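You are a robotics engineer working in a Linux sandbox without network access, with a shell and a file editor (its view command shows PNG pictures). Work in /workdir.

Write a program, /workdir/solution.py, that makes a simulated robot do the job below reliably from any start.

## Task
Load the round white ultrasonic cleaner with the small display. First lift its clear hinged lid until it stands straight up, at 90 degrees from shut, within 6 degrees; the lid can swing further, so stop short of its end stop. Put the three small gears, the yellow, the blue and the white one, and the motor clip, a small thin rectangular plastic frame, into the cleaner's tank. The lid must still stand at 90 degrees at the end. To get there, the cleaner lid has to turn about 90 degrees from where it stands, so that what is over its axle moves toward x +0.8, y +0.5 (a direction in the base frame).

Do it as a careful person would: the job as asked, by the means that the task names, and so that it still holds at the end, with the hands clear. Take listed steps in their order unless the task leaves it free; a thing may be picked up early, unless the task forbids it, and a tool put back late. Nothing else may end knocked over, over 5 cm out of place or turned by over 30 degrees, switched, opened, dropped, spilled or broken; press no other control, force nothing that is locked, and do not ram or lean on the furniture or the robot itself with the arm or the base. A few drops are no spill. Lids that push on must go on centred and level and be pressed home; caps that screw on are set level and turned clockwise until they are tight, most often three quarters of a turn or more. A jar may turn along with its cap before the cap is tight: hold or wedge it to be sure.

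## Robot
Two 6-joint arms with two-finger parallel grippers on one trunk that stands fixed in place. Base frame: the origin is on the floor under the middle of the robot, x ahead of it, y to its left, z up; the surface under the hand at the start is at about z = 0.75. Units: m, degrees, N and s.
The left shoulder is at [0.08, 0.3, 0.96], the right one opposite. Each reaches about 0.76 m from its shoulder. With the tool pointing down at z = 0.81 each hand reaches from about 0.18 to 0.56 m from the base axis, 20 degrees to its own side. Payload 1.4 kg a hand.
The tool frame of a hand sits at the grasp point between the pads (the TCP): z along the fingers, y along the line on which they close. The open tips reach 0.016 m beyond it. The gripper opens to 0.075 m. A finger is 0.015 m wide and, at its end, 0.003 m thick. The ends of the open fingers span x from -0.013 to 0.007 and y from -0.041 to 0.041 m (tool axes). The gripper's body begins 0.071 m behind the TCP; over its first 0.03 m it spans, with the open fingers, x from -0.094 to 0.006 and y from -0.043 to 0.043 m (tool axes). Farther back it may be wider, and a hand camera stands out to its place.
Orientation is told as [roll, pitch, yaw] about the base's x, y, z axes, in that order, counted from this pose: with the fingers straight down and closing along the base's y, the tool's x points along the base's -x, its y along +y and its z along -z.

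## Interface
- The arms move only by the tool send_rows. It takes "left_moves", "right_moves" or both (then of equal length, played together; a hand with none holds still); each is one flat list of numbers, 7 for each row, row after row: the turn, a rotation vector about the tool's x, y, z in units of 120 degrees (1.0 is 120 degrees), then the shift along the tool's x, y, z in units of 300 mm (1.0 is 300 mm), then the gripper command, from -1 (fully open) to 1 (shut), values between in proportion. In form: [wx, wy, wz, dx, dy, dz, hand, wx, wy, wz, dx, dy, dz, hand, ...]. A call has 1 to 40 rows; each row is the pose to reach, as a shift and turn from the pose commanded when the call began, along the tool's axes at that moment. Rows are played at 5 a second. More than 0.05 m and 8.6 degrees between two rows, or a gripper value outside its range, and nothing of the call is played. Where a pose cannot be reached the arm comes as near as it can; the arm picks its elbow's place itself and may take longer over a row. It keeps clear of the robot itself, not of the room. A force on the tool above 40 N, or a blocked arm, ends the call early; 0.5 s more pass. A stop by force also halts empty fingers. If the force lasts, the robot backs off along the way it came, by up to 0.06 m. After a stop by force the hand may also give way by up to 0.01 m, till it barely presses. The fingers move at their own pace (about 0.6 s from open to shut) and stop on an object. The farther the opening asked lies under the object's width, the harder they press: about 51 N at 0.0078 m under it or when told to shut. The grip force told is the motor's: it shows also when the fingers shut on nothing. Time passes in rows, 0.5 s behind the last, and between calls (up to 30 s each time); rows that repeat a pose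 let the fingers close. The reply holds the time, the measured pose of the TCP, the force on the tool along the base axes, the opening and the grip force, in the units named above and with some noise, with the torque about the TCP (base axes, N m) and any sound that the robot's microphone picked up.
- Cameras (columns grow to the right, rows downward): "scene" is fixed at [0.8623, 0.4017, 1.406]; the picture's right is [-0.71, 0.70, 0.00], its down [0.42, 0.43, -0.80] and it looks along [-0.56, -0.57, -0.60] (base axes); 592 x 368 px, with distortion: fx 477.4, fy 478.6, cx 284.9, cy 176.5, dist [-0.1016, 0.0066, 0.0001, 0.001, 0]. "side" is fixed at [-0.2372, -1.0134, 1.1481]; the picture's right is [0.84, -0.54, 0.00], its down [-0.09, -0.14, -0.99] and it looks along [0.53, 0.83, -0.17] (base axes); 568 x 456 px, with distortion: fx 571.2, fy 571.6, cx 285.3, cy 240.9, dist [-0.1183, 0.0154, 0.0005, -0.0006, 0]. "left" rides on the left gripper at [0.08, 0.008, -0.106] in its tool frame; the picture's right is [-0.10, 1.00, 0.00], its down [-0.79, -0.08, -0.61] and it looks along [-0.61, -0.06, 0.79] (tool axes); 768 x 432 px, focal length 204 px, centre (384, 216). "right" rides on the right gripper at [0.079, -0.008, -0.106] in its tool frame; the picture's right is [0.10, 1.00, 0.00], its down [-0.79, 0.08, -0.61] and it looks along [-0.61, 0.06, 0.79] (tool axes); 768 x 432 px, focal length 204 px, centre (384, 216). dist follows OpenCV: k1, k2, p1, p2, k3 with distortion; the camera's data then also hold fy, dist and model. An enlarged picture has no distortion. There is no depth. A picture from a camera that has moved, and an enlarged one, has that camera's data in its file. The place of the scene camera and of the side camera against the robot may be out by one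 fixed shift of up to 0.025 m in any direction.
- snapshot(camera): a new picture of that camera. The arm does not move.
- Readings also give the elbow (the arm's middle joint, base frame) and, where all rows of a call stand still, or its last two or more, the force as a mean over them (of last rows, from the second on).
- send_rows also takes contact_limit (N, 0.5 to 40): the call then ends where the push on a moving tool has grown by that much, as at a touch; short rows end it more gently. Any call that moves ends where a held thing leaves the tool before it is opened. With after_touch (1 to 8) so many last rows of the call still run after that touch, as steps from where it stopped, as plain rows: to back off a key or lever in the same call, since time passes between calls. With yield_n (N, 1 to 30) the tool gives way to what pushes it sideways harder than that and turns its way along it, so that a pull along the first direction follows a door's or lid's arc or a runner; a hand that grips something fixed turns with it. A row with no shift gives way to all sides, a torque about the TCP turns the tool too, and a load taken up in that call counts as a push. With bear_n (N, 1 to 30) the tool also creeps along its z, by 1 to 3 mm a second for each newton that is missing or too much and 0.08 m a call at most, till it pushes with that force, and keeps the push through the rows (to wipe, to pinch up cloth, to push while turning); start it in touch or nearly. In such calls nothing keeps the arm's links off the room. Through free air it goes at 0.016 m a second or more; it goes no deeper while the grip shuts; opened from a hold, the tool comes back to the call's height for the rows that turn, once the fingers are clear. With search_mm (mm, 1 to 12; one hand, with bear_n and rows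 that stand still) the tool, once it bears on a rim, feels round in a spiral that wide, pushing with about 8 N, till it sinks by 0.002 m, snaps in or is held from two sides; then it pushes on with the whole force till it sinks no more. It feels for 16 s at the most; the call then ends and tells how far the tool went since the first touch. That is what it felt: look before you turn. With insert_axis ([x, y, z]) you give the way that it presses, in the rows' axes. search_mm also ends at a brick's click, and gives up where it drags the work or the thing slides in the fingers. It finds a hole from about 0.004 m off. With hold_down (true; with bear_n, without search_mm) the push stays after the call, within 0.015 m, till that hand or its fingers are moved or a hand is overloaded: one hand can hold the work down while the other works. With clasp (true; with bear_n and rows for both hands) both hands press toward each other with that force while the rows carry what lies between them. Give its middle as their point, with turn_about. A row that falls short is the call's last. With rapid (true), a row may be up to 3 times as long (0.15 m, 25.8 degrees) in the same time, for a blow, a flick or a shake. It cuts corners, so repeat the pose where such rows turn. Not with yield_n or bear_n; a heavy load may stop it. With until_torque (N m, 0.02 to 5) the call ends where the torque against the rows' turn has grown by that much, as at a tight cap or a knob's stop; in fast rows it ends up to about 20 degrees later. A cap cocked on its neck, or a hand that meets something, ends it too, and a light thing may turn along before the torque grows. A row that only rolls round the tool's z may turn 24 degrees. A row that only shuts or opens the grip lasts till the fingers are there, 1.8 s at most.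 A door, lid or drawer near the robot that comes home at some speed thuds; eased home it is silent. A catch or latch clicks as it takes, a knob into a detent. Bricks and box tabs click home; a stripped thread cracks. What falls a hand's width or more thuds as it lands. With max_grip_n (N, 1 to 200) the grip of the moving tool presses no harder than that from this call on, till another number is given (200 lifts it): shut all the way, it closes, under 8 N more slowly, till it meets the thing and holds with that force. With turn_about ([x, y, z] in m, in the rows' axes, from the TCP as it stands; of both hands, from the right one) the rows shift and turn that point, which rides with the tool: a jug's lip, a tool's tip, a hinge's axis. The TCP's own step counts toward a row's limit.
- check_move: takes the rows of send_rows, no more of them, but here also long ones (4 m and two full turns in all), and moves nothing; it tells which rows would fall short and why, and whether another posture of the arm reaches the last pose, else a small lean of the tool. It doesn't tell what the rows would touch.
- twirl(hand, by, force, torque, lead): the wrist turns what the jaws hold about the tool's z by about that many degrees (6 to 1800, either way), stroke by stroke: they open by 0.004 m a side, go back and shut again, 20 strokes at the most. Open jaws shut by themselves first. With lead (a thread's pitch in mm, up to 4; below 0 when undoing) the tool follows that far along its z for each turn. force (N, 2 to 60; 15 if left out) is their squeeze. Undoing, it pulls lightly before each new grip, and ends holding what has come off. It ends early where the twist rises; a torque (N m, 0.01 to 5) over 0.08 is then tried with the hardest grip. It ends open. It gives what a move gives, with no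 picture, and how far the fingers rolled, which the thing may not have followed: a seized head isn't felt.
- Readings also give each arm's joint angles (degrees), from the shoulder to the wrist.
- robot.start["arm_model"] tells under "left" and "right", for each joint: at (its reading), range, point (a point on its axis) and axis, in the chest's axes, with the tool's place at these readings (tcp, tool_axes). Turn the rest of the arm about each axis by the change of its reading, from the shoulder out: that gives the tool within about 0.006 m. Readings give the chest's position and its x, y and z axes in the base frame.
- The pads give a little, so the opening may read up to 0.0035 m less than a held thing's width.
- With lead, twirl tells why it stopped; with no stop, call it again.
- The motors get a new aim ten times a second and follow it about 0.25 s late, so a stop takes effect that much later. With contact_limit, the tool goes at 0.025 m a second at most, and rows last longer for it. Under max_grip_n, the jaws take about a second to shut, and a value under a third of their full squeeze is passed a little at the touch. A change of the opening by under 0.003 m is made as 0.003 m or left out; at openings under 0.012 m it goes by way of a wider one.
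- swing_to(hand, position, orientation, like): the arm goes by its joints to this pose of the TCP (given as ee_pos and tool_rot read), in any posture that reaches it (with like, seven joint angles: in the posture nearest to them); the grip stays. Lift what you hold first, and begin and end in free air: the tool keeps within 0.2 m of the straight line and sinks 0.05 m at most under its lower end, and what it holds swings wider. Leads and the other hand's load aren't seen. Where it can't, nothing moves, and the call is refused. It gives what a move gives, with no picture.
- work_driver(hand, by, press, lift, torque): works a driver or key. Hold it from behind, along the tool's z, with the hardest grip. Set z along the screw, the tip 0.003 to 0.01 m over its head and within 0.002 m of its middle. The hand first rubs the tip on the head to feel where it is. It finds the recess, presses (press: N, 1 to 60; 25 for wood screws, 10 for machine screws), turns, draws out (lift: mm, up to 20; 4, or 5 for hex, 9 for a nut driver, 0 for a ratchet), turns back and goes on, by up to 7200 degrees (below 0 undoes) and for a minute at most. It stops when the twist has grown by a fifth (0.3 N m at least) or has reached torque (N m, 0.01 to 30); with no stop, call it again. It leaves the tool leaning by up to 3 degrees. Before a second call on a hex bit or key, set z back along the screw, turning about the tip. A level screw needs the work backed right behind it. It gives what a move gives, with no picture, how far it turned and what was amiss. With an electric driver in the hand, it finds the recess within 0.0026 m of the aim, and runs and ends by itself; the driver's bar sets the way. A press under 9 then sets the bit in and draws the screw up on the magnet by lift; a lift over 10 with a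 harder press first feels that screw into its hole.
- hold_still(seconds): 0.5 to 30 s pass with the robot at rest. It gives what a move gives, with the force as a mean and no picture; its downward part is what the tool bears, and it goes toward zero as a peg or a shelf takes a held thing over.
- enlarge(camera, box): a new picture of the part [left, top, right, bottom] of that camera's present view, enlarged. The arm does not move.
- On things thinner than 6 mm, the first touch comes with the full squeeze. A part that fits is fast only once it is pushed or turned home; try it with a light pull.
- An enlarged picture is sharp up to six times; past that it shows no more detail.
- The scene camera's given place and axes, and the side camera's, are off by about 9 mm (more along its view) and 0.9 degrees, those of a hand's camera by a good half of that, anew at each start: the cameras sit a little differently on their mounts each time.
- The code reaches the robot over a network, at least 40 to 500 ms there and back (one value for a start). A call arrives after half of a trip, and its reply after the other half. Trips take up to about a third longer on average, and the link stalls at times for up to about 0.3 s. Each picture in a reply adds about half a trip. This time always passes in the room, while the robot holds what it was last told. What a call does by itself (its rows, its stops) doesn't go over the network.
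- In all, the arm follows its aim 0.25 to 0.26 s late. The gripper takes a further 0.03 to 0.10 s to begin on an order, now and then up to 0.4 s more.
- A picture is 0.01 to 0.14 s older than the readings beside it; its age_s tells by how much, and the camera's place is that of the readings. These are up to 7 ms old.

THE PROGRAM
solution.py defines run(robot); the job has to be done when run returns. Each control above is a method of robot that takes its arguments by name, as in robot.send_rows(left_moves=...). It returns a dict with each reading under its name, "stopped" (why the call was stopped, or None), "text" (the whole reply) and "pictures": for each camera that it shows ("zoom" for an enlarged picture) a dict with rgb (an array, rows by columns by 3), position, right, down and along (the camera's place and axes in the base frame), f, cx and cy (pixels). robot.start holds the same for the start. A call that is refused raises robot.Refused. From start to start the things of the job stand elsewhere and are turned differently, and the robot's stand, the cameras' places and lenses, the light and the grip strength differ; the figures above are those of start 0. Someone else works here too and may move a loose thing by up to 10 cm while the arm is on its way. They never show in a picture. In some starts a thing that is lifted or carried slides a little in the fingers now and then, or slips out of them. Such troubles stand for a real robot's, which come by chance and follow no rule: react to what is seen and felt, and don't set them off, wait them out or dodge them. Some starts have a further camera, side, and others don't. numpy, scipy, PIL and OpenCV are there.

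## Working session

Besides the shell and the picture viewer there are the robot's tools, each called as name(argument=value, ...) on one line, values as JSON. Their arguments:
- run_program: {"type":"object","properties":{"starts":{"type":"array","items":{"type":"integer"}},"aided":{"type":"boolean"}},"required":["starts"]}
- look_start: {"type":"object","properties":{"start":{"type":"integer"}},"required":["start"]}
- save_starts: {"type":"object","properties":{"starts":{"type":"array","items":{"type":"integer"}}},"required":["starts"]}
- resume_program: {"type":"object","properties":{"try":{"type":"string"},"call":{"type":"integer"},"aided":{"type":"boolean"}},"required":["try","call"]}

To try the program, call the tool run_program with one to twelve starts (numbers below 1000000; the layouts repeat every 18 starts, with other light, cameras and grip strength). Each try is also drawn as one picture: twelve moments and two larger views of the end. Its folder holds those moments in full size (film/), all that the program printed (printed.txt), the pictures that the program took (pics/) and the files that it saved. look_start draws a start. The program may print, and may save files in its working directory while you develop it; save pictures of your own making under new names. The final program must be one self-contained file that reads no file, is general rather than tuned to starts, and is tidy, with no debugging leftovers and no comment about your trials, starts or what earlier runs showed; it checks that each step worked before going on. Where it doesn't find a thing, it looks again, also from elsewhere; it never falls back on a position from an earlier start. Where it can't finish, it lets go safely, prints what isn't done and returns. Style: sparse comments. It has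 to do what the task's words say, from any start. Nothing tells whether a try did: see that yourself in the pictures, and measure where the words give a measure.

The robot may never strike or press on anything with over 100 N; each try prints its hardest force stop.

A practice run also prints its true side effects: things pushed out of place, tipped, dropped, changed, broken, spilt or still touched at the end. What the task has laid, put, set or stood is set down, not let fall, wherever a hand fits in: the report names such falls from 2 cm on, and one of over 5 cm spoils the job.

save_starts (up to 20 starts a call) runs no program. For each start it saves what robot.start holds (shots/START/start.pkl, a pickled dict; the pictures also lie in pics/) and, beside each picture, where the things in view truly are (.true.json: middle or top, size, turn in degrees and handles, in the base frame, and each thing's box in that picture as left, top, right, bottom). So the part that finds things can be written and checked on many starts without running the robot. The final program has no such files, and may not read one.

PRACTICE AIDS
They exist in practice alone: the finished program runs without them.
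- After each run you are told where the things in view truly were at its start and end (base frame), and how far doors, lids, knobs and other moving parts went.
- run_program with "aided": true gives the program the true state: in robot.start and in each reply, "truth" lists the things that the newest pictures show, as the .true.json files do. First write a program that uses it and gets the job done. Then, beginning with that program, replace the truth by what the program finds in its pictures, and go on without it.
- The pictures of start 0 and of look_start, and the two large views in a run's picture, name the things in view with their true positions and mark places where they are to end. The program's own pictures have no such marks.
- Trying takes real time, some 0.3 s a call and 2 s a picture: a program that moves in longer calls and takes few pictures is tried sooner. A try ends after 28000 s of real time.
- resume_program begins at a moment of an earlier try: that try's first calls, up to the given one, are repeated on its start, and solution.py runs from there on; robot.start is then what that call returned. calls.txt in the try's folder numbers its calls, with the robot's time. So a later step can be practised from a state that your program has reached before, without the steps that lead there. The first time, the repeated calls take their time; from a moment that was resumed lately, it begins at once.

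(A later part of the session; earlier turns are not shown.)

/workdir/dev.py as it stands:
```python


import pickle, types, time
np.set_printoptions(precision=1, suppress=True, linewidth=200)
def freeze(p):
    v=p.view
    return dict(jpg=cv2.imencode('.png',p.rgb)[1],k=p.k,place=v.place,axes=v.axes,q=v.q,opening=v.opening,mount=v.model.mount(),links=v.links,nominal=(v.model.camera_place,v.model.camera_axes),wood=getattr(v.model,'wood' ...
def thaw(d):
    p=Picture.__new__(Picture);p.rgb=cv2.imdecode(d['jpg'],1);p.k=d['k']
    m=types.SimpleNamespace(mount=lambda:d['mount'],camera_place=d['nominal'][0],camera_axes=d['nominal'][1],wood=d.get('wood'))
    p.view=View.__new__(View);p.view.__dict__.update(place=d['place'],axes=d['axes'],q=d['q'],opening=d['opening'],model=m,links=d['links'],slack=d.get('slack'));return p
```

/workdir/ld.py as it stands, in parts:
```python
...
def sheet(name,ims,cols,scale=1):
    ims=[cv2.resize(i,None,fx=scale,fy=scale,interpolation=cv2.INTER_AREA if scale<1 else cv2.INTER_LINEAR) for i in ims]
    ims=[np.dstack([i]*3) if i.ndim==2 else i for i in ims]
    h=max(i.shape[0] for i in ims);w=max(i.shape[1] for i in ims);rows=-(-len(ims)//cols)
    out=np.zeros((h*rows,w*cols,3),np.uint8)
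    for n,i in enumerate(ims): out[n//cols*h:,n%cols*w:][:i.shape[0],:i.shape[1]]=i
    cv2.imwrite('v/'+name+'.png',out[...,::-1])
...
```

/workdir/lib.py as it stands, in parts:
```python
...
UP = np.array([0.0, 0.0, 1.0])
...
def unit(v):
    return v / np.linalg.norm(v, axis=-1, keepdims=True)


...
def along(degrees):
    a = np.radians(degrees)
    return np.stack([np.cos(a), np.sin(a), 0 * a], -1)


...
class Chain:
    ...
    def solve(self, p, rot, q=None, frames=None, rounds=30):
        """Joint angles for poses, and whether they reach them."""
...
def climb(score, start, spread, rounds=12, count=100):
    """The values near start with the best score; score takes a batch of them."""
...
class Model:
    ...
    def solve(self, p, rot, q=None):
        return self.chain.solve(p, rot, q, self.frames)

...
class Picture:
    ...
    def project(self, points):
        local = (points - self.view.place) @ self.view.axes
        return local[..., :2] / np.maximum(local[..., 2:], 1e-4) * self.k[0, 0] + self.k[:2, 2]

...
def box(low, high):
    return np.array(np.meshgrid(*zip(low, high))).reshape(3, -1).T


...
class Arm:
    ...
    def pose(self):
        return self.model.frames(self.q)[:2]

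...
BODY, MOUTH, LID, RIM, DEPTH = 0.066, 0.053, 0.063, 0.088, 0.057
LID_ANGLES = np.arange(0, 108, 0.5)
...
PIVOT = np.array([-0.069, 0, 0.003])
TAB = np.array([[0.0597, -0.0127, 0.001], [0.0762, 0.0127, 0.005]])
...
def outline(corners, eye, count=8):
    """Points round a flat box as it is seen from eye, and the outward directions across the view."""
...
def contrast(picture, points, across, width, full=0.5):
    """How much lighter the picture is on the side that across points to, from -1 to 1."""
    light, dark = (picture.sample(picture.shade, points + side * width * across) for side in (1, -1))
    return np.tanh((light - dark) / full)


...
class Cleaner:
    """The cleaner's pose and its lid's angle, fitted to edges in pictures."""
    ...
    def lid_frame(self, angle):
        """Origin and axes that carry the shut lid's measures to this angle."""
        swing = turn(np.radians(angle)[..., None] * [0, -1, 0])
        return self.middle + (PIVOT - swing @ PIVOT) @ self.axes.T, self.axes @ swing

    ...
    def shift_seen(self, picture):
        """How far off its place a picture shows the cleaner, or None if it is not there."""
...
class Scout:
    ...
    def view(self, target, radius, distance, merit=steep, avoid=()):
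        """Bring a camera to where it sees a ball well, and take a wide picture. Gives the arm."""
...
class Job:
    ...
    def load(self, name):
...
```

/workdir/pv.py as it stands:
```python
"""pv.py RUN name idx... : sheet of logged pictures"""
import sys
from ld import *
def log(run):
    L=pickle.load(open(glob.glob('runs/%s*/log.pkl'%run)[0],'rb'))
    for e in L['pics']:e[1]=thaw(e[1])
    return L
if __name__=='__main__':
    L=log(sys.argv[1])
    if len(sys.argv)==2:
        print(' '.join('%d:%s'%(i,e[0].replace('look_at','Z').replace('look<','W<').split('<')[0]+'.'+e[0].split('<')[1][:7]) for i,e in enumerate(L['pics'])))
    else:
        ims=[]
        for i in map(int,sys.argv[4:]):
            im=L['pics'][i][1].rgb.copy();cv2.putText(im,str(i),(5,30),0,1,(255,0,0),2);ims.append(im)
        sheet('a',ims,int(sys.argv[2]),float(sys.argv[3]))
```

```bash
cd /workdir && ls runs | tail -20; cat ld.py; python3 - <<'E'
from pv import *
L=log('010_start12')
last=None
for i,e in enumerate(L['pics']):
    t=e[4]
    lid=[v for k,v in t.items() if k[0]=='cleaner lid']
    now=lid[0].get('now') if lid else None
    if now!=last: print(i,e[0],e[3],now)
    last=now
print(L['pics'][-1][4])
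E
cat runs/010_start12/trace.txt | cut -c1-170
```

```text
003_start0
003_start18
003_start3
004_start0
004_start18
005_start9
006_start0
006_start1
006_start12
006_start14
006_start16
006_start2
006_start5
006_start7
007_start12
008_start1
009_start1
010_start12
010_start2
010_start5
import pickle,glob
from lib import *
exec(open('dev.py').read())
def load(path):
    d=pickle.load(open(path+'/log.pkl','rb'))
    d['S']=[thaw(p) for p in d['S']];d['C']=[[thaw(p) for p in g] for g in d['C']];d['H']=[(t,thaw(w),thaw(z)) for t,w,z in d['H']]
    return d
def sheet(name,ims,cols,scale=1):
    ims=[cv2.resize(i,None,fx=scale,fy=scale,interpolation=cv2.INTER_AREA if scale<1 else cv2.INTER_LINEAR) for i in ims]
    ims=[np.dstack([i]*3) if i.ndim==2 else i for i in ims]
    h=max(i.shape[0] for i in ims);w=max(i.shape[1] for i in ims);rows=-(-len(ims)//cols)
    out=np.zeros((h*rows,w*cols,3),np.uint8)
    for n,i in enumerate(ims): out[n//cols*h:,n%cols*w:][:i.shape[0],:i.shape[1]]=i
    cv2.imwrite('v/'+name+'.png',out[...,::-1])
def live(n,path=None):
    """Pictures of a logged run on a fresh, uncalibrated model."""
    d=load(path or 'runs/006_start%d'%n);s=pickle.load(open(f'shots/{n}/start.pkl','rb'))
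    m=Model(Chain(s['arm_model']['right'],np.array(s['chest position']),np.eye(3)))
    v0=d['S'][0].view;m.camera_place,m.camera_axes=v0.model.camera_place,v0.model.camera_axes
    last=v0.q
    groups=[[p] for p in d['S']]+d['C']+[[w,z] for t,w,z in d['H']]
    for g in groups:
        q=g[0].view.q;m.last_way=np.clip(m.last_way+(q-last)/.002,-1,1);last=q
        v=View(m,q,g[0].view.opening)
        for p in g:p.view=v
    d['model']=m;d['all']=[g[0] for g in groups];m.wood=wood_colour(d['S'])
    return d
STARTS=(0,1,2,5,7,12,14,16)
0 survey<find_cleaner<_run_code 0 -0.0
14 look<view<measure_lid 14 89.6
45 look<view<find_in_tank 82 90.0
56 look<view<find_in_tank 102 92.1
{('cleaner lid', 0): {'name': 'cleaner lid', 'centre': [0.518, 0.069, 0.91], 'handles': [[0.519, 0.071, 0.98]], 'moves': 'turns', 'axis': [-0.92, 0.39, 0.0], 'pivot': [0.517, 0.066, 0.841], 'now': 92.1, 'shut_open': [0.0, 105.0]}, ('spur gear', 0.018): {'name': 'spur gear', 'centre': [0.509, 0.024, 0.787], 'size': [0.018, 0.018, 0.007], 'yaw': 46.0, 'tilt': 0, 'foot_top_z': [0.784, 0.791]}, ('ultrasonic cleaner', 0.132): {'name': 'ultrasonic cleaner', 'centre': [0.483, -0.014, 0.794], 'size': [0.132, 0.167, 0.088], 'yaw': -23.0, 'tilt': 0, 'foot_top_z': [0.75, 0.838]}, ('spur gear', 0.015): {'name': 'spur gear', 'centre': [0.494, 0.026, 0.789], 'size': [0.015, 0.015, 0.007], 'yaw': -25.0, 'tilt': 13, 'foot_top_z': [0.784, 0.794]}, ('spur gear', 0.016): {'name': 'spur gear', 'centre': [0.505, 0.007, 0.787], 'size': [0.016, 0.016, 0.007], 'yaw': -14.0, 'tilt': 0, 'foot_top_z': [0.784, 0.791]}, ('motor clip', 0.032): {'name': 'motor clip', 'centre': [0.483, 0.02, 0.79], 'size': [0.032, 0.041, 0.006], 'yaw': 73.0, 'tilt': 16, 'foot_top_z': [0.781, 0.799]}}
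survey right [8, 8, 7, 8, 8, 8, 8, 6, 7] tips 2
 fit 66.3315003939707 [499.8   7.7 837.3] [ -0.6  -0.2 247.4]
 fit 67.44324387331844 [499.6   7.6 837.4] [ -0.6  -0.1 247.3]
   shift <genexpr><fi [ 0.   0.9 -1. ]
 lidplan right 0.5 [ 0.  0. 40.  0. 90.  0. 50.  0.]
   shift cleaner_shif [-0.7 -0.2 -0.3]
   drift [ 0.2 -0.2  0.1] links 7
   go close_in<swing_lid<open_lid miss [1.  2.1 0.9] F [-0.4, -1.1, 1.6] w44.1 t64
   go close_in<swing_lid<open_lid miss [ 1.1 -1.7  1.5] F [0.4, 0.5, -1.9] w44.1 t65
   go close_in<swing_lid<open_lid miss [0.4 2.  0.7] F [-0.5, 0.0, 1.2] w44.1 t67
   jaws 0.0 -> 25.8 6.2 N
   go swing_lid<open_lid<_run_code miss [ 0.6  1.5 -0.2] F [-4.8, -3.9, -1.5] w25.8 t79
   jaws 44.0 -> 43.7 0.1 N
   go withdraw<swing_lid<open_lid miss [-0.  -1.3  2.5] F [-0.4, 0.5, -1.3] w43.7 t83
   shift measure_lid< [-0.2 -0.4  3.1]
   lidview#15 0.0 score 13.4 rival 12.6 [ 8.1 -3.  28.7]
   shift measure_lid< [-0.6  0.7 -0.8]
   lidview#17 15.0 score 9.9 rival 9.7 [  7.7 -20.4  17.7]
   shift measure_lid< [-0.6 -0.3 -0.5]
   lidview#19 88.5 score 12.8 rival 11.8 [ 5.9  7.2 28.2]
LID kin 90.1 seen 0.0 true 89.6
  locate#21 yellow gear 1.10 [ 639.7 -254.7] off [-0.5 -0.5] links 7 el 71 z750
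  plan_grasp right cost 0.4 gap 15 open 34 y4 t25 l0
   via 1
   go pick<load<_run_code miss [ 1.5 -0.5  1.4] F [-5.5, 0.2, 0.9] w33.8 t117
  locate#23 yellow gear 0.97 [ 640.7 -254.7] off [1. 0.] links 7 el 44 z750
   drift [-1.5  0.9 -0. ] links 7
   go close_in<pick<load miss [ 0.9 -1.2 -5.8] F [-7.4, 0.1, 3.2] w33.8 t123
   jaws 0.0 -> 16.7 13.4 N
   go withdraw<pick<load miss [0.8 0.6 4. ] F [1.4, -0.4, -3.8] w16.7 t128
  plan_placing right cost 1.0 gap 9 open 24 y-6 t31 l8
   shift cleaner_shif [-0.8  0.8 -0.1]
   drift [-0.4  0.1 -0.5] links 7
   go set_down<load<_run_code miss [ 0.6  0.5 -0.7] F [-0.2, 0.2, 1.2] w16.7 t138
   go close_in<set_down<load miss [ 0.2  0.1 -1.5] F [0.1, -0.7, 1.8] w16.7 t140
   jaws 23.7 -> 23.6 0.2 N
   go withdraw<set_down<load miss [-0.1 -0.6  3.8] F [-0.5, -0.6, -2.6] w23.6 t144
  locate#26 yellow gear 0.61 [517.7  22. ] off [18. 15.] links 7 el 79 z780
  locate#28 blue gear 0.73 [ 543.3 -138.8] off [-0.8 -0.5] links 7 el 73 z750
  plan_grasp right cost 0.1 gap 11 open 32 y24 t10 l0
   go pick<load<_run_code miss [ 0.4  0.9 -1.3] F [-0.1, -0.7, 2.0] w31.5 t162
  locate#30 blue gear 0.88 [ 543.8 -138.6] off [0.5 0.3] links 7 el 54 z750
   drift [-0.4 -1.  -0.1] links 7
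   go close_in<pick<load miss [ 1.3  1.5 -5.5] F [-6.0, -3.7, 2.5] w31.5 t167
   jaws 0.0 -> 14.4 12.5 N
   go withdraw<pick<load miss [-0.6 -1.6  0.4] F [-6.3, -1.6, -2.4] w14.4 t173
  plan_placing right cost 1.1 gap 10 open 21 y-29 t12 l12
   via 1
   shift cleaner_shif [-1.   1.1 -0.1]
   drift [-1.2 -0.6 -0.6] links 7
   go set_down<load<_run_code miss [-0.2 -0.5 -1.3] F [-0.8, -0.9, 1.6] w14.4 t181
   go close_in<set_down<load miss [1.5 0.9 0.7] F [-3.7, -2.3, 0.8] w14.4 t184
   jaws 21.4 -> 21.3 0.1 N
   go withdraw<set_down<load miss [ 0.9  0.2 13.5] F [2.0, 0.6, -2.1] w21.3 t187
  locate#33 blue gear 0.43 [504.9  28.5] off [ 5.3 21.5] links 7 el 89 z780
  locate#35 blue gear 0.48 [506.2  26.5] off [ 6.5 19.5] links 7 el 65 z780
   via 1
  locate#37 white gear 0.97 [ 758.9 -212.9] off [ 1.8 -0.3] links 7 el 62 z750
  plan_grasp right cost 5.1 gap -1 open 33 y7 t55 l0
  plan_grasp left None
  locate#39 white gear 1.02 [ 759.4 -212.7] off [0.5 0.3] links 7 el 63 z750
  plan_grasp right cost 5.1 gap -1 open 33 y7 t55 l0
  plan_grasp left None
  locate#41 white gear 0.72 [ 759.4 -212.9] off [0.5 0. ] links 7 el 31 z750
  plan_grasp right cost 5.1 gap -1 open 33 y7 t55 l0
  plan_grasp left None
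  locate#43 white gear 0.67 [ 758.9 -213.2] off [ 0.  -0.3] links 7 el 27 z750
   drift [-0.1  0.7 -0.4] links 7
   go close_in<pick<load miss [-2.7  0.3 -6.3] F [-1.3, -0.4, 1.8] w33.4 t231
   go close_in<pick<load miss [2.3 1.2 8.4] F [2.2, 0.9, -1.5] w33.4 t233
   go close_in<pick<load miss [-1.4  0.6 -4.9] F [-6.3, -0.6, 1.9] w33.4 t234
   jaws 0.0 -> 15.6 13.1 N
   go withdraw<pick<load miss [1.4 1.1 4.8] F [10.2, 1.1, -2.1] w15.6 t240
  plan_placing right cost 1.8 gap 8 open 23 y-4 t31 l3
   shift cleaner_shif [-1.5  1.6  0.2]
   drift [ 0.1  0.2 -0.5] links 7
   go set_down<load<_run_code miss [0.9 1.1 2.3] F [-3.9, -3.7, 0.5] w15.6 t249
   go close_in<set_down<load miss [-2.2 -1.9 -4.4] F [-0.1, 0.1, 1.8] w15.6 t251
   go close_in<set_down<load miss [2.2 0.6 5.8] F [5.8, 3.8, -2.0] w15.6 t252
   go close_in<set_down<load miss [-0.7 -0.5 -4.8] F [-2.8, -2.6, 1.5] w15.6 t254
   jaws 22.6 -> 22.4 0.0 N
   go withdraw<set_down<load miss [-0.3  0.7  3.3] F [-6.0, -4.8, -3.6] w22.4 t258
  locate#46 white gear 0.78 [516.2  12. ] off [16.5  5. ] links 7 el 82 z780
  locate#48 motor clip 0.86 [ 443.9 -195.5] off [-3.5  2. ] links 7 el 69 z750
  locate#50 motor clip 0.50 [ 429.6 -194.9] off [12.   8.5] links 7 el 76 z750
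  locate#52 motor clip 2.19 [ 447.2 -196.4] off [-0.5  1. ] links 7 el 78 z750
  plan_grasp right cost 0.1 gap 36 open 49 y-9 t10 l-0
   go pick<load<_run_code miss [ 1.3 -0.3  0.5] F [0.1, 0.0, 1.9] w48.6 t290
  locate#54 motor clip 1.43 [ 449.2 -197.9] off [ 2.  -1.5] links 7 el 54 z750
   drift [ 0.2 -0.3  0.2] links 7
   go close_in<pick<load miss [ 2.4 -2.1 -5.7] F [-4.2, -0.5, 5.9] w48.6 t296
   go close_in<pick<load miss [-1.4 -0.4  0.7] F [-0.3, 0.9, -1.4] w48.6 t298
   go close_in<pick<load miss [ 1.9  0.7 -5.5] F [-0.2, -0.6, 4.5] w48.3 t300
   jaws 0.0 -> 31.5 12.1 N
   go withdraw<pick<load miss [-1.2  1.2  1.7] F [0.1, -0.2, -1.4] w31.5 t305
  plan_placing right cost 4.2 gap 5 open 38 y-17 t14 l7
   shift cleaner_shif [-1.5  1.4  0.3]
   drift [-0.7 -0.8 -0.6] links 7
   go set_down<load<_run_code miss [-0.5  0.2 -0.6] F [0.2, 0.1, 1.8] w31.5 t313
   go close_in<set_down<load miss [-1.2 -0.9 -3.3] F [-0.1, -0.6, 1.8] w31.5 t315
   jaws 38.5 -> 38.8 0.0 N
   go withdraw<set_down<load miss [ 0.3 -0.2  8.7] F [9.9, 7.2, 1.6] w38.8 t319
  locate#57 motor clip 1.14 [491.7  25. ] off [-8. 18.] links 7 el 84 z780
  locate#59 yellow gear 0.28 [521.2  29.5] off [21.5 22.5] links 7 el 89 z780
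  locate#59 blue gear 0.38 [505.9  31.8] off [ 6.3 24.8] links 7 el 89 z780
  locate#59 white gear 0.49 [516.7  11.5] off [17.   4.5] links 7 el 89 z780
  locate#59 motor clip 1.23 [492.2  27. ] off [-7.5 20. ] links 7 el 89 z780
  locate#61 yellow gear 0.40 [521.7  28.8] off [22.  21.8] links 7 el 73 z780
  locate#61 blue gear 0.48 [506.9  30.8] off [ 7.3 23.8] links 7 el 73 z780
  locate#61 white gear 0.37 [517.2  10.5] off [17.5  3.5] links 7 el 73 z780
  locate#61 motor clip 1.23 [491.7  27. ] off [-8. 20.] links 7 el 73 z780
   shift measure_lid< [-1.2  1.3  1.6]
   lidview#63 90.0 score 15.2 rival 13.7 [ 6.  -9.5 28.5]
   shift measure_lid< [-1.4  1.5  0.6]
   lidview#65 90.5 score 12.4 rival 10.2 [  6.8 -18.9  17.6]
   shift measure_lid< [-1.2  1.4  0.5]
   lidview#67 90.5 score 13.2 rival 11.8 [10.3  9.5 28.8]
LID kin 90.1 seen 90.5 true 92.1
```

```bash
cd /workdir && python3 - <<'E'
from pv import *
ims=[]
for run in ('010_start12','010_start5','010_start2','009_start1'):
    L=log(run)
    idx=[i for i,e in enumerate(L['pics']) if e[0].startswith('look_at<measure_lid')]
    print(run,idx)
    for i in idx[:3]:
        p=L['pics'][i][1];ims.append(p.rgb)
sheet('a',ims,3,0.75)
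print(ims[0].shape)
E
```

```text
010_start12 [15, 17, 19, 63, 65, 67]
010_start5 [15, 17, 19, 86, 88, 90]
010_start2 [15, 17, 19, 68, 70, 72]
009_start1 []
(432, 768, 3)
```

View /workdir/v/a.png

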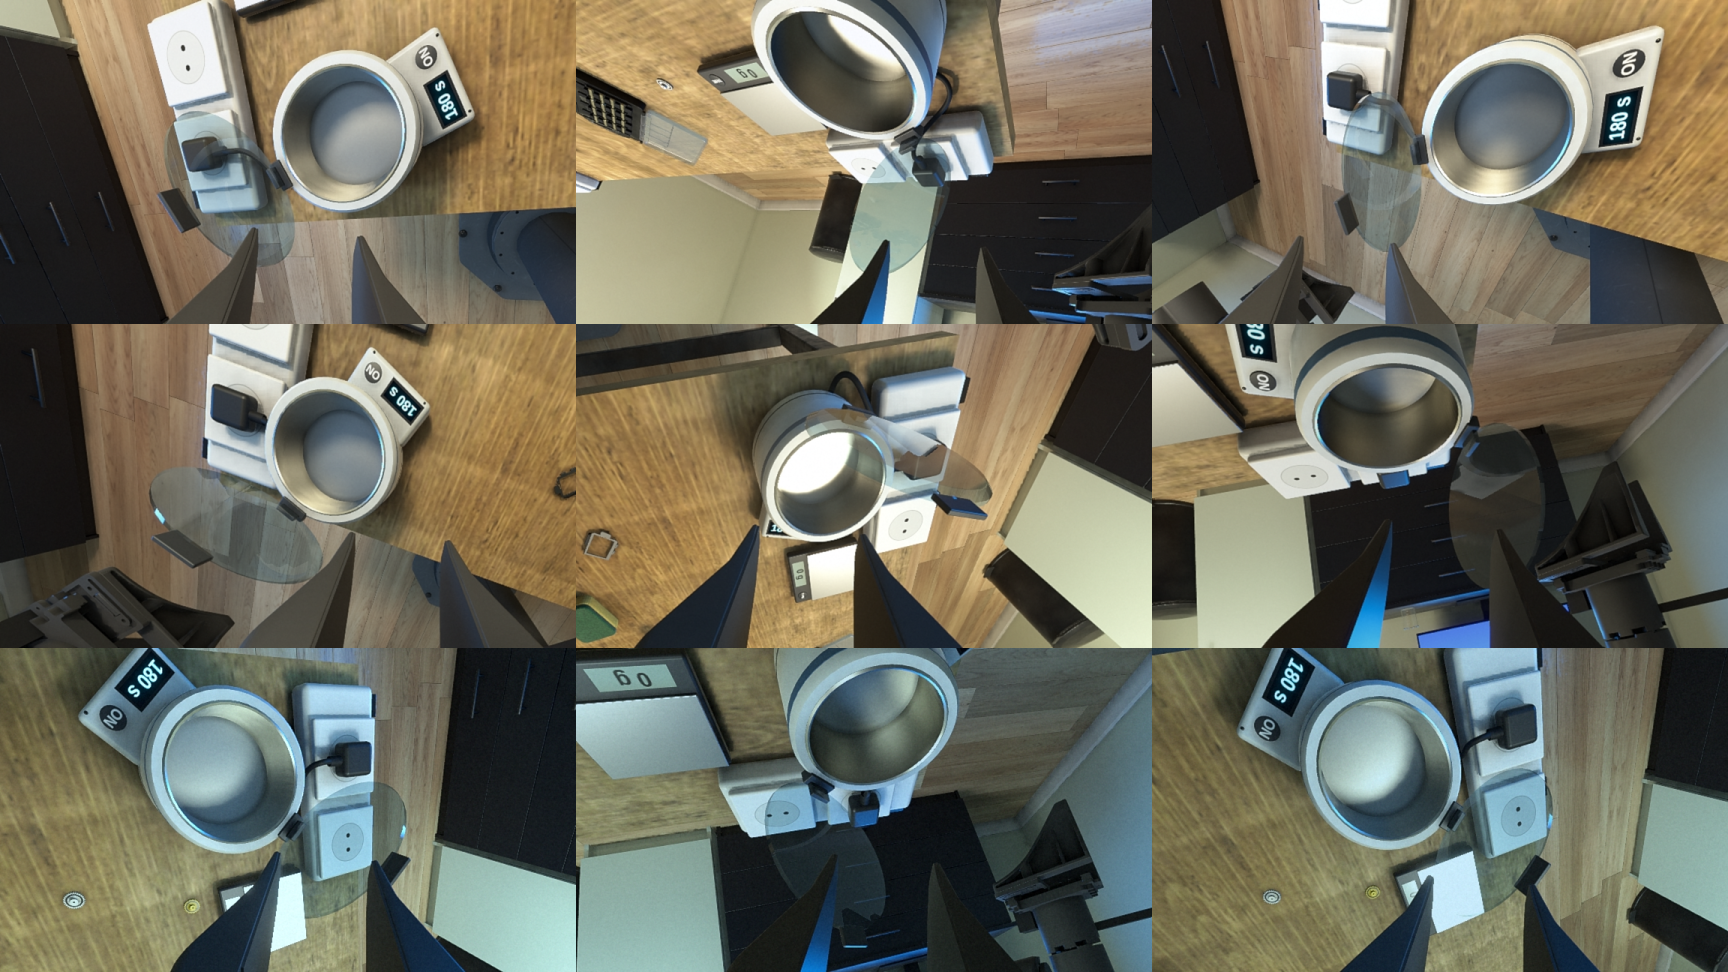

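```bash
cd /workdir && cat > t30.py <<'E'
from pv import *
def scores(c,picture,shift):
    ring,out=along(np.arange(-94.5,95,3)),[]
    for origin,axes in zip(*c.lid_frame(LID_ANGLES)):
        eye=(picture.view.place-shift-origin)@axes
        rim=ring*LID+PIVOT[2]*UP
        points,across=outline(TAB,eye)
        tab=contrast(picture,(shift+origin+points@axes.T)[None],across@axes.T,0.0012,0.4)
        ac=unit(np.cross(np.cross(UP,ring),rim-eye))
        seen=contrast(picture,(shift+origin+rim@axes.T)[None],ac@axes.T,0.0015,0.15)
        out.append([*np.nan_to_num(tab).reshape(-1,8).mean(1),np.abs(np.nan_to_num(seen).reshape(-1,8).mean(1)).mean()])
    return np.array(out)
for run in ('010_start12','010_start5','010_start2','009_start1'):
    L=log(run);print(run)
    for i,e in enumerate(L['pics']):
        if e[2] is None or not (e[0].startswith('look_at<measure_lid') or e[0].startswith('look<view<find_in') or 'find_cleaner' in e[0] and 'look_at' in e[0]): continue
        p=e[1];c=Cleaner([0,0]);c.pose,c.angle=e[2]
        sh=c.shift_seen(p)
        true=[v for k,v in e[4].items() if k[0]=='cleaner lid'][0]['now']
        if sh is None: print(i,'noshift');continue
        s=scores(c,p,sh)
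        t=s[:,:4].sum(1)+np.minimum(s[:,0],s[:,1])+np.minimum(s[:,2],s[:,3])
        k=t.argmax();tt=t+3*s[:,4];k2=tt.argmax()
        print(i,e[0][:22],'true',true,'| tab',LID_ANGLES[k],'%.1f rival %.1f'%(t[k],t[np.abs(LID_ANGLES-LID_ANGLES[k])>5].max()),s[k]*10,'| both',LID_ANGLES[k2],'%.1f rival %.1f'%(tt[k2],tt[np.abs(LID_ANGLES-LID_ANGLES[k2])>5].max()),(p.view.place-c.middle)@c.axes*100,'L',p.view.links)
E
python3 t30.py
```

```text
010_start12
10 look_at<find_cleaner<_ true -0.0 | tab 0.0 5.0 rival 0.6 [8.6 8.3 7.8 9.7 5.8] | both 0.0 6.8 rival 1.3 [  0.9 -13.5  19.3] L 0
12 look_at<find_cleaner<_ true -0.0 | tab 0.0 3.6 rival 1.8 [8.8 3.7 6.7 6.7 6.5] | both 0.0 5.6 rival 2.7 [12.6 -3.5 17.7] L 0
15 look_at<measure_lid<op true 89.6 | tab 87.0 4.0 rival 3.3 [5.1 8.4 6.  8.9 4.9] | both 87.0 5.4 rival 4.2 [ 8.1 -3.  28.7] L 0
17 look_at<measure_lid<op true 89.6 | tab 13.5 2.1 rival 1.8 [4.3 1.3 6.5 3.6 2.5] | both 14.0 3.0 rival 2.8 [  7.7 -20.4  17.7] L 0
19 look_at<measure_lid<op true 89.6 | tab 88.5 4.0 rival 1.0 [4.  8.3 7.  9.6 4.1] | both 88.5 5.2 rival 2.5 [ 5.9  7.2 28.2] L 0
25 look<view<find_in_tank true 89.6 | tab 56.5 2.6 rival 2.6 [ 0.9 -0.5  8.5  9.4  0.9] | both 56.0 3.1 rival 2.8 [ 4.8 -1.4 18.8] L 15
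32 look<view<find_in_tank true 89.6 | tab 53.5 1.5 rival 0.9 [3.3 2.9 1.9 2.1 1.5] | both 53.5 1.9 rival 1.8 [-0.1  0.1 15.3] L 14
34 look<view<find_in_tank true 89.6 | tab 17.5 0.0 rival 0.0 [0.  0.  0.2 0.  1. ] | both 0.0 1.1 rival 1.1 [-3.1 -7.7 12.5] L 12
45 look<view<find_in_tank true 90.0 | tab 8.5 2.2 rival 1.8 [8.9 3.9 0.6 4.2 4.2] | both 7.0 3.6 rival 3.2 [ 3.2  2.  19.2] L 11
56 look<view<find_in_tank true 92.1 | tab 73.0 1.0 rival 0.8 [3.9 0.2 6.  0.  1.5] | both 0.0 2.2 rival 1.5 [-1.7 -1.1 18. ] L 10
58 look<view<find_in_tank true 92.1 | tab 61.5 1.9 rival 1.9 [3.  2.3 0.7 9.9 2.1] | both 55.0 2.6 rival 2.5 [ 0.5 -0.2 17. ] L 8
60 look<view<find_in_tank true 92.1 | tab 3.0 0.4 rival 0.3 [ 0.8  2.3  0.4 -0.1  3.8] | both 8.5 1.6 rival 1.6 [-1.  -6.2 15.2] L 7
63 look_at<measure_lid<_r true 92.1 | tab 90.5 5.5 rival 1.5 [8.6 8.5 9.7 9.9 5.5] | both 90.5 7.1 rival 3.1 [ 6.  -9.5 28.5] L 0
65 look_at<measure_lid<_r true 92.1 | tab 91.0 5.8 rival 1.8 [9.5 9.5 9.8 9.9 2.8] | both 91.0 6.6 rival 2.5 [  6.8 -18.9  17.6] L 0
67 look_at<measure_lid<_r true 92.1 | tab 91.0 4.7 rival 1.0 [6.7 7.7 8.4 9.5 3.3] | both 91.0 5.7 rival 1.9 [10.3  9.5 28.8] L 0
010_start5
10 look_at<find_cleaner<_ true -0.0 | tab 0.0 1.7 rival 1.1 [ 5.4  9.1 -1.8  1.1  4.8] | both 0.0 3.2 rival 1.7 [ -7.1 -10.8  18.9] L 0
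12 look_at<find_cleaner<_ true -0.0 | tab 0.0 3.8 rival 1.0 [5.1 5.7 6.3 9.6 5. ] | both 0.5 5.3 rival 2.0 [  6.3 -10.2  17.2] L 0
15 look_at<measure_lid<op true 89.5 | tab 85.5 2.1 rival 0.8 [5.8 0.3 4.3 6.1 1.8] | both 85.5 2.6 rival 1.9 [ 6.  -7.4 27.6] L 0
17 look_at<measure_lid<op true 89.5 | tab 88.5 4.6 rival 3.3 [8.3 6.4 9.9 7.7 3.9] | both 88.5 5.8 rival 5.0 [-11.5 -12.4  24.9] L 0
19 look_at<measure_lid<op true 89.5 | tab 26.0 0.9 rival 0.8 [ 1.1 -0.  -0.3  8.1  1.3] | both 3.5 1.7 rival 1.4 [  7.2 -19.5  16.4] L 0
65 look<view<find_in_tank true 89.5 | tab 29.5 1.8 rival 1.7 [2.6 1.4 9.1 1.8 2.2] | both 26.0 2.6 rival 1.6 [ 1.8 -7.1 16.7] L 14
72 look<view<find_in_tank true 89.5 | tab 74.0 1.2 rival 1.0 [ 8.7 -0.5 -0.2  4.6  1.2] | both 4.5 1.7 rival 1.6 [-3.1 -4.5 16.2] L 13
79 look<view<find_in_tank true 89.5 | tab 68.0 0.7 rival 0.5 [ 5.4  0.9 -0.6  0.7  0.6] | both 0.0 1.5 rival 1.0 [-1.5 -1.4 15.2] L 7
81 look<view<find_in_tank true 89.5 | tab 2.0 2.8 rival 1.0 [4.5 8.3 3.9 3.6 3.6] | both 1.5 4.0 rival 1.6 [-3.6 -5.  15.1] L 10
83 look<view<find_in_tank true 89.5 | tab 28.0 1.3 rival 0.7 [-0.8 -1.3  7.7  4.5  2.2] | both 28.0 2.0 rival 1.7 [ 3.2 -5.9 17. ] L 9
86 look_at<measure_lid<_r true 89.5 | tab 86.5 1.8 rival 1.3 [8.  1.  0.6 7.1 4.7] | both 86.5 3.2 rival 2.0 [  7.3 -10.5  26.8] L 0
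88 look_at<measure_lid<_r true 89.5 | tab 61.0 3.6 rival 1.2 [6.8 2.9 6.5 9.9 1.9] | both 61.0 4.1 rival 2.3 [ 6.9 -2.4 26.3] L 0
90 look_at<measure_lid<_r true 89.5 | tab 10.5 1.8 rival 1.1 [-0.7  0.6  8.6  5.4  1.7] | both 10.5 2.4 rival 2.2 [  6.9 -17.3  18.8] L 0
010_start2
10 look_at<find_cleaner<_ true -0.0 | tab 37.5 1.7 rival 1.4 [ 5.   1.7  8.7 -0.1  3.5] | both 0.0 3.2 rival 2.8 [13.9 -2.2 20.3] L 0
12 look_at<find_cleaner<_ true -0.0 | tab 0.0 3.2 rival 1.4 [7.  8.2 0.9 7.8 5.6] | both 0.0 4.9 rival 2.2 [ 6.2 11.9 18.7] L 0
15 look_at<measure_lid<op true 90.0 | tab 60.5 1.5 rival 1.3 [0.3 4.3 9.8 0.2 2.1] | both 57.0 2.6 rival 2.6 [ 7.8  4.9 27.7] L 0
17 look_at<measure_lid<op true 90.0 | tab 37.0 1.2 rival 0.9 [2.2 0.9 7.6 0.2 1.4] | both 86.5 2.2 rival 2.0 [ 7.9 19.4 19.4] L 0
19 look_at<measure_lid<op true 90.0 | tab 57.0 3.4 rival 3.4 [-0.   9.3  8.2  8.6  5.3] | both 56.5 5.1 rival 4.6 [ 8.9 -0.2 30. ] L 0
25 look<view<find_in_tank true 90.0 | tab 3.5 1.3 rival 0.6 [1.2 4.9 5.4 0.  4.4] | both 1.0 3.3 rival 1.4 [-0.3  3.8 17.8] L 17
54 look<view<find_in_tank true 90.0 | tab 58.5 1.4 rival 0.8 [ 4.5 -0.3  6.6  1.7  0.7] | both 29.0 1.8 rival 1.7 [ 3.8  5.3 19.9] L 13
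61 look<view<find_in_tank true 90.0 | tab 4.0 1.4 rival 1.0 [ 4.8  4.2  1.  -0.1  3.6] | both 4.0 2.5 rival 1.8 [ 2.8  9.  17.5] L 12
63 look<view<find_in_tank true 90.0 | tab 42.5 1.4 rival 0.8 [ 3.6 -1.6  2.2  9.5  1.6] | both 0.0 3.7 rival 2.8 [ 6.1  3.9 18.3] L 11
65 look<view<find_in_tank true 90.0 | tab 67.5 1.1 rival 0.5 [3.5 0.9 4.6 0.6 2. ] | both 0.0 1.8 rival 1.8 [-1.3  8.1 16.2] L 10
68 look_at<measure_lid<_r true 90.0 | tab 89.5 3.5 rival 1.5 [-0.1 10.   8.5  8.3  2.7] | both 89.0 4.4 rival 3.3 [ 3.4  4.2 29.6] L 0
70 look_at<measure_lid<_r true 90.0 | tab 87.5 1.1 rival 1.0 [ 8.2  1.1  2.  -0.5  6.2] | both 87.5 3.0 rival 2.0 [ 6.2 17.6 21.6] L 0
72 look_at<measure_lid<_r true 90.0 | tab 89.0 1.2 rival 0.6 [ 5.5 -1.1  9.   0.   4.6] | both 89.0 2.6 rival 2.4 [-9.2 14.6 25.6] L 0
009_start1Traceback (most recent call last):
  File "/workdir/t30.py", line 19, in <module>
    true=[v for k,v in e[4].items() if k[0]=='cleaner lid'][0]['now']
                       ~^^^
IndexError: list index out of range
```

```bash
cd /workdir && cat > t31.py <<'E'
from pv import *
ims=[]
for run in ('010_start12','010_start5','010_start2'):
    L=log(run)
    for i,e in enumerate(L['pics']):
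        if not e[0].startswith('look_at<measure_lid'): continue
        p=e[1];c=Cleaner([0,0]);c.pose,c.angle=e[2]
        sh=c.shift_seen(p)
        true=[v for k,v in e[4].items() if k[0]=='cleaner lid'][0]['now']
        o,ax=c.lid_frame(np.array(true))
        pts=sh+o+box(*TAB)@ax.T
        uv=p.project(pts);m=uv.mean(0).astype(int)
        im=cv2.copyMakeBorder(p.rgb,100,100,100,100,cv2.BORDER_CONSTANT)
        m=np.clip(m,-40,[808,472])
        crop=im[m[1]+40:m[1]+160,m[0]+40:m[0]+160];crop=cv2.resize(crop,None,fx=2.5,fy=2.5)
        for u in uv: cv2.circle(crop,tuple(np.round((u-m+60+.5)*2.5).astype(int)),2,(255,0,0),-1)
        cv2.putText(crop,'%s %d L%d'%(run[9:],i,L['pics'][i-1][1].view.links),(3,20),0,.6,(0,255,0),2)
        ims.append(crop)
sheet('a',ims,6,1)
E
python3 t31.py
```

```text
(no output)
```

View /workdir/v/a.png

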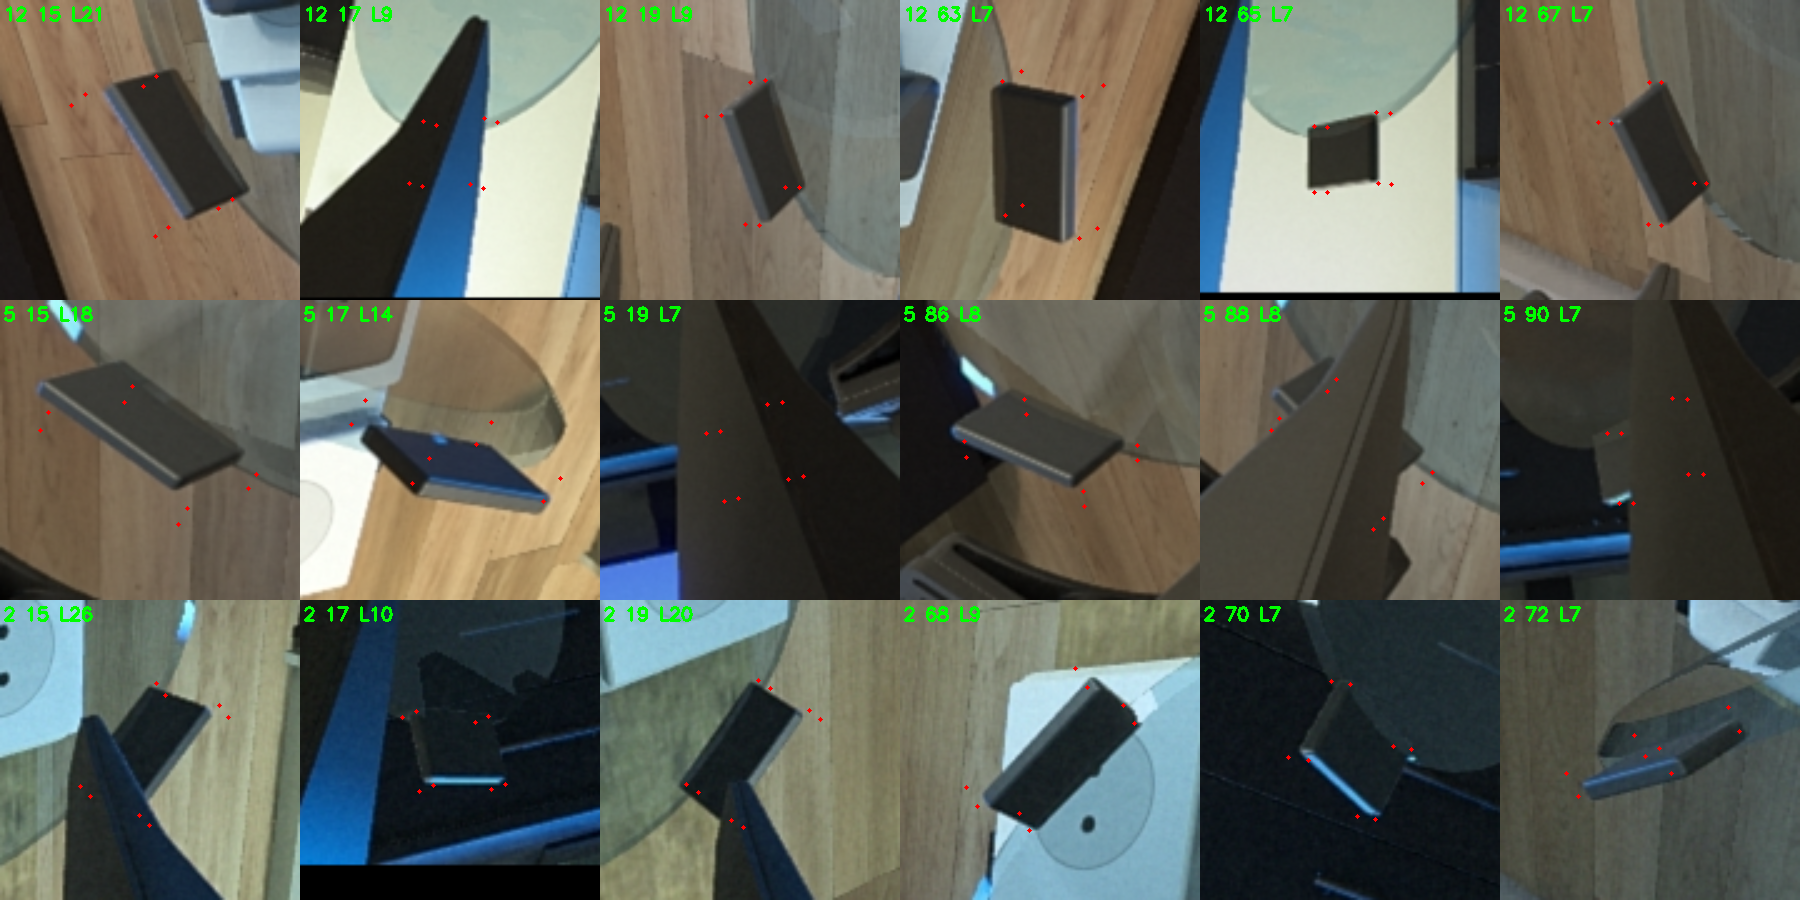

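```bash
cd /workdir && cat > t32.py <<'E'
from pv import *
D=[]
for run,idx in (('010_start12',(15,19,63,65,67)),('010_start5',(15,17,86)),('010_start2',(15,19,68,72))):
    L=log(run)
    for i in idx:
        e=L['pics'][i];p=e[1];c=Cleaner([0,0]);c.pose,c.angle=e[2]
        sh=c.shift_seen(p)
        true=[v for k,v in e[4].items() if k[0]=='cleaner lid'][0]['now']
        o,ax=c.lid_frame(np.array(true));o=o+sh
        pts,ac=outline(TAB,(p.view.place-o)@ax)
        def sc(d,w):
            return np.nansum(contrast(p,(d@c.axes.T)[:,None]+o+pts@ax.T,ac@ax.T,w,0.5),1)
        d,s=climb(lambda d:sc(d,0.002)+sc(d,0.001)-(d**2).sum(1)/0.004**2,[0,0,0],[.003]*3,14,300)
        d,s=climb(lambda d:sc(d,0.0006)+sc(d,0.001)-(d**2).sum(1)/0.01**2,d,[.001]*3,14,300)
        v=unit((o+ax@TAB.mean(0)-p.view.place)@c.axes)
        print(run,i,'off',d*1000,'score %.0f'%s,'ray',v*10,'shift',sh@c.axes*1000,'tilt',np.degrees(c.pose[3:5]))
        D.append((d,v))
A=sum(np.eye(3)-np.outer(v,v) for d,v in D);b=sum((np.eye(3)-np.outer(v,v))@d for d,v in D)
x=np.linalg.solve(A,b);print(x*1000,[np.round(np.linalg.norm((np.eye(3)-np.outer(v,v))@(d-x))*1000,1) for d,v in D])
E
python3 t32.py; python3 - <<'E'
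import json,glob,numpy as np
for n in range(0,18,3):
    T=json.load(open(glob.glob(f'/workdir/shots/{n}/pics/*scene.true.json')[0]))
    T=T if isinstance(T,list) else T['things']
    l=[t for t in T if t['name']=='cleaner lid'][0];c=[t for t in T if t['name']=='ultrasonic cleaner'][0]
    pv=np.array(l['pivot']);h=np.array(l['handles'][0]);u=(h-pv)/np.linalg.norm(h-pv)
    print(n,'handle',np.linalg.norm(h-pv).round(4),(h-pv)[2].round(4),'lidcentre',((np.array(l['centre'])-pv)@u).round(4),l['centre'][2],'bbox',((np.array(c['centre'])-pv)@u).round(4),c['size'])
E
```

```text
010_start12 15 off [ 0.5  0.2 -5.1] score 41 ray [-7.1  1.4 -6.9] shift [-0.2 -0.4  3.1] tilt [-0.6 -0.1]
010_start12 19 off [-2.6 -3.3 -6.4] score 39 ray [-6.3 -3.5 -7. ] shift [-0.6 -0.3 -0.4] tilt [-0.6 -0.1]
010_start12 63 off [-1.4  3.4 -5.3] score 48 ray [-6.2  4.4 -6.6] shift [-1.1  1.3  1.5] tilt [-0.6 -0.1]
010_start12 65 off [-1.6  5.8 -1. ] score 55 ray [-5.9  7.9 -1.5] shift [-1.4  1.5  0.6] tilt [-0.6 -0.1]
010_start12 67 off [-2.9 -3.  -4.4] score 41 ray [-7.2 -3.7 -5.9] shift [-1.2  1.4  0.6] tilt [-0.6 -0.1]
010_start5 15 off [ 1.   4.9 -4.1] score 38 ray [-6.4  3.5 -6.8] shift [-1.4 -2.5  0.1] tilt [-0.4 -0.7]
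010_start5 17 off [ 4.1  5.1 -2.7] score 48 ray [ 2.7  7.2 -6.4] shift [ 0.1 -0.4 -1.1] tilt [-0.4 -0.7]
010_start5 86 off [ 1.1  3.8 -5.4] score 24 ray [-6.5  4.8 -5.9] shift [-1.   0.4 -1. ] tilt [-0.4 -0.7]
010_start2 15 off [-2.1  0.5 -4.6] score 24 ray [-7.1 -2.4 -6.6] shift [-0.3 -0.2 -0.1] tilt [-0.6  0.3]
010_start2 19 off [-0.6  1.2 -2.6] score 40 ray [-7.   0.1 -7.1] shift [-0.3 -0.1 -0.5] tilt [-0.6  0.3]
010_start2 68 off [-1.5  0.3 -5.8] score 54 ray [-5.4 -2.2 -8.1] shift [-0.6 -0.6 -0.1] tilt [-0.6  0.3]
010_start2 72 off [ 2.2 -1.  -3.4] score 22 ray [ 1.2 -7.8 -6.1] shift [-0.3 -0.7  0.4] tilt [-0.6  0.3]
[ 2.8  1.1 -0.7] [np.float64(2.2), np.float64(1.4), np.float64(0.7), np.float64(1.0), np.float64(1.5), np.float64(2.5), np.float64(1.1), np.float64(2.4), np.float64(1.0), np.float64(1.1), np.float64(1.0), np.float64(1.4)]
0 handle 0.1392 -0.007 lidcentre 0.0688 0.845 bbox 0.0865 [0.132, 0.167, 0.088]
3 handle 0.139 0.0 lidcentre 0.0688 0.842 bbox 0.0868 [0.132, 0.167, 0.088]
6 handle 0.139 0.0 lidcentre 0.0695 0.842 bbox 0.0866 [0.132, 0.167, 0.088]
9 handle 0.1386 0.0 lidcentre 0.0686 0.842 bbox 0.0864 [0.132, 0.167, 0.088]
12 handle 0.1385 0.0 lidcentre 0.0682 0.842 bbox 0.0865 [0.132, 0.167, 0.088]
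15 handle 0.1391 0.0 lidcentre 0.0695 0.842 bbox 0.0866 [0.132, 0.167, 0.088]
```

```bash
cd /workdir && cat > t30.py <<'E'
from pv import *
def scores(c,picture,shift):
    ring,out=along(np.arange(-94.5,95,3)),[]
    aside=shift+np.arange(-0.005,0.0051,0.001)[:,None,None]*c.axes[:,1]
    for origin,axes in zip(*c.lid_frame(LID_ANGLES)):
        eye=(picture.view.place-shift-origin)@axes
        rim=ring*LID+PIVOT[2]*UP
        points,across=outline(TAB,eye)
        tab=np.nan_to_num(contrast(picture,aside+origin+points@axes.T,across@axes.T,0.0012,0.4)).reshape(len(aside),4,-1).mean(2)
        ac=unit(np.cross(np.cross(UP,ring),rim-eye))
        seen=np.abs(np.nan_to_num(contrast(picture,aside+origin+rim@axes.T,ac@axes.T,0.002,0.15)).reshape(len(aside),8,-1).mean(2))
        t=tab.mean(1)+tab.min(1)
        out.append([t.max(),(t+1.5*seen.mean(1)).max()])
    return np.array(out)
for run in ('010_start12','010_start5','010_start2'):
    L=log(run);print(run)
    for i,e in enumerate(L['pics']):
        if e[2] is None or not (e[0].startswith('look<view<measure_lid') or 'look<view<find_cleaner' in e[0]): continue
        p=e[1];c=Cleaner([0,0]);c.pose,c.angle=e[2]
        sh=c.shift_seen(p)
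        true=[v for k,v in e[4].items() if k[0]=='cleaner lid'][0]['now']
        if sh is None: print(i,'noshift');continue
        s=scores(c,p,sh)
        print(i,'true',true,*['| %5.1f %.2f rival %.2f'%(LID_ANGLES[t.argmax()],t.max(),t[np.abs(LID_ANGLES-LID_ANGLES[t.argmax()])>5].max()) for t in s.T],(p.view.place-c.middle)@c.axes*100,'L',p.view.links)
E
python3 t30.py
```

```text
010_start12
9 true -0.0 |   0.0 1.49 rival 0.37 |   0.0 2.30 rival 0.69 [  0.8 -13.5  19.5] L 16
11 true -0.0 |   0.0 1.00 rival 0.64 |   0.0 1.94 rival 0.94 [12.6 -3.3 17.8] L 11
14 true 89.6 |  88.5 1.16 rival 0.89 |  88.5 1.78 rival 1.52 [ 8.1 -2.8 28.9] L 21
16 true 89.6 |  13.0 0.71 rival 0.47 |  13.0 1.24 rival 1.18 [  7.6 -20.4  17.8] L 9
18 true 89.6 |  88.5 1.33 rival 0.30 |  88.5 1.95 rival 1.60 [ 5.9  7.4 28.3] L 9
62 true 92.1 |  90.5 1.62 rival 0.45 |  90.5 2.47 rival 1.43 [ 6.  -9.5 28.5] L 7
64 true 92.1 |  91.0 1.83 rival 0.64 |  91.0 2.29 rival 1.14 [  6.8 -18.9  17.6] L 7
66 true 92.1 |  91.0 1.37 rival 0.26 |  91.0 2.02 rival 1.21 [10.3  9.5 28.8] L 7
010_start5
9 true -0.0 |  71.0 0.64 rival 0.64 |   0.0 1.24 rival 0.93 [ -7.2 -10.8  18.9] L 22
11 true -0.0 |   0.5 1.35 rival 0.31 |   0.5 2.01 rival 0.94 [  6.4 -10.1  17.2] L 9
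14 true 89.5 |  88.0 1.22 rival 0.51 |  88.0 1.63 rival 1.07 [ 6.  -7.2 27.7] L 18
16 true 89.5 |  88.5 1.60 rival 1.00 |  88.5 2.42 rival 2.18 [-11.5 -12.3  24.9] L 14
18 true 89.5 |  25.0 0.38 rival 0.25 |   1.5 0.93 rival 0.82 [  7.2 -19.5  16.4] L 7
85 true 89.5 |  51.5 0.54 rival 0.47 |  86.0 1.17 rival 0.85 [  7.3 -10.5  26.7] L 8
87 true 89.5 |  61.5 0.98 rival 0.53 |  61.5 1.37 rival 1.21 [ 6.9 -2.4 26.4] L 8
89 true 89.5 |  70.0 0.28 rival 0.24 |   2.0 1.01 rival 0.81 [  6.9 -17.3  18.8] L 7
010_start2
9 true -0.0 |  37.0 0.42 rival 0.38 |   0.0 1.45 rival 1.26 [13.9 -2.3 20.4] L 19
11 true -0.0 |   0.0 0.93 rival 0.45 |   1.5 1.88 rival 0.89 [ 6.2 11.9 18.8] L 19
14 true 90.0 |  64.5 0.49 rival 0.42 |  12.5 1.17 rival 1.12 [ 7.8  4.9 27.7] L 26
16 true 90.0 |  86.0 0.41 rival 0.20 |   1.0 1.27 rival 1.26 [ 7.9 19.5 19.4] L 10
18 true 90.0 |  88.5 0.91 rival 0.66 |  57.0 1.61 rival 1.44 [ 8.8 -0.3 30.1] L 20
67 true 90.0 |  89.0 1.84 rival 0.85 |  89.0 2.24 rival 1.51 [ 3.4  4.2 29.6] L 9
69 true 90.0 |  87.5 0.39 rival 0.27 |  87.0 1.41 rival 1.32 [ 6.2 17.6 21.6] L 7
71 true 90.0 |  89.0 0.33 rival 0.15 |   0.5 1.43 rival 1.16 [-9.2 14.6 25.6] L 7
```

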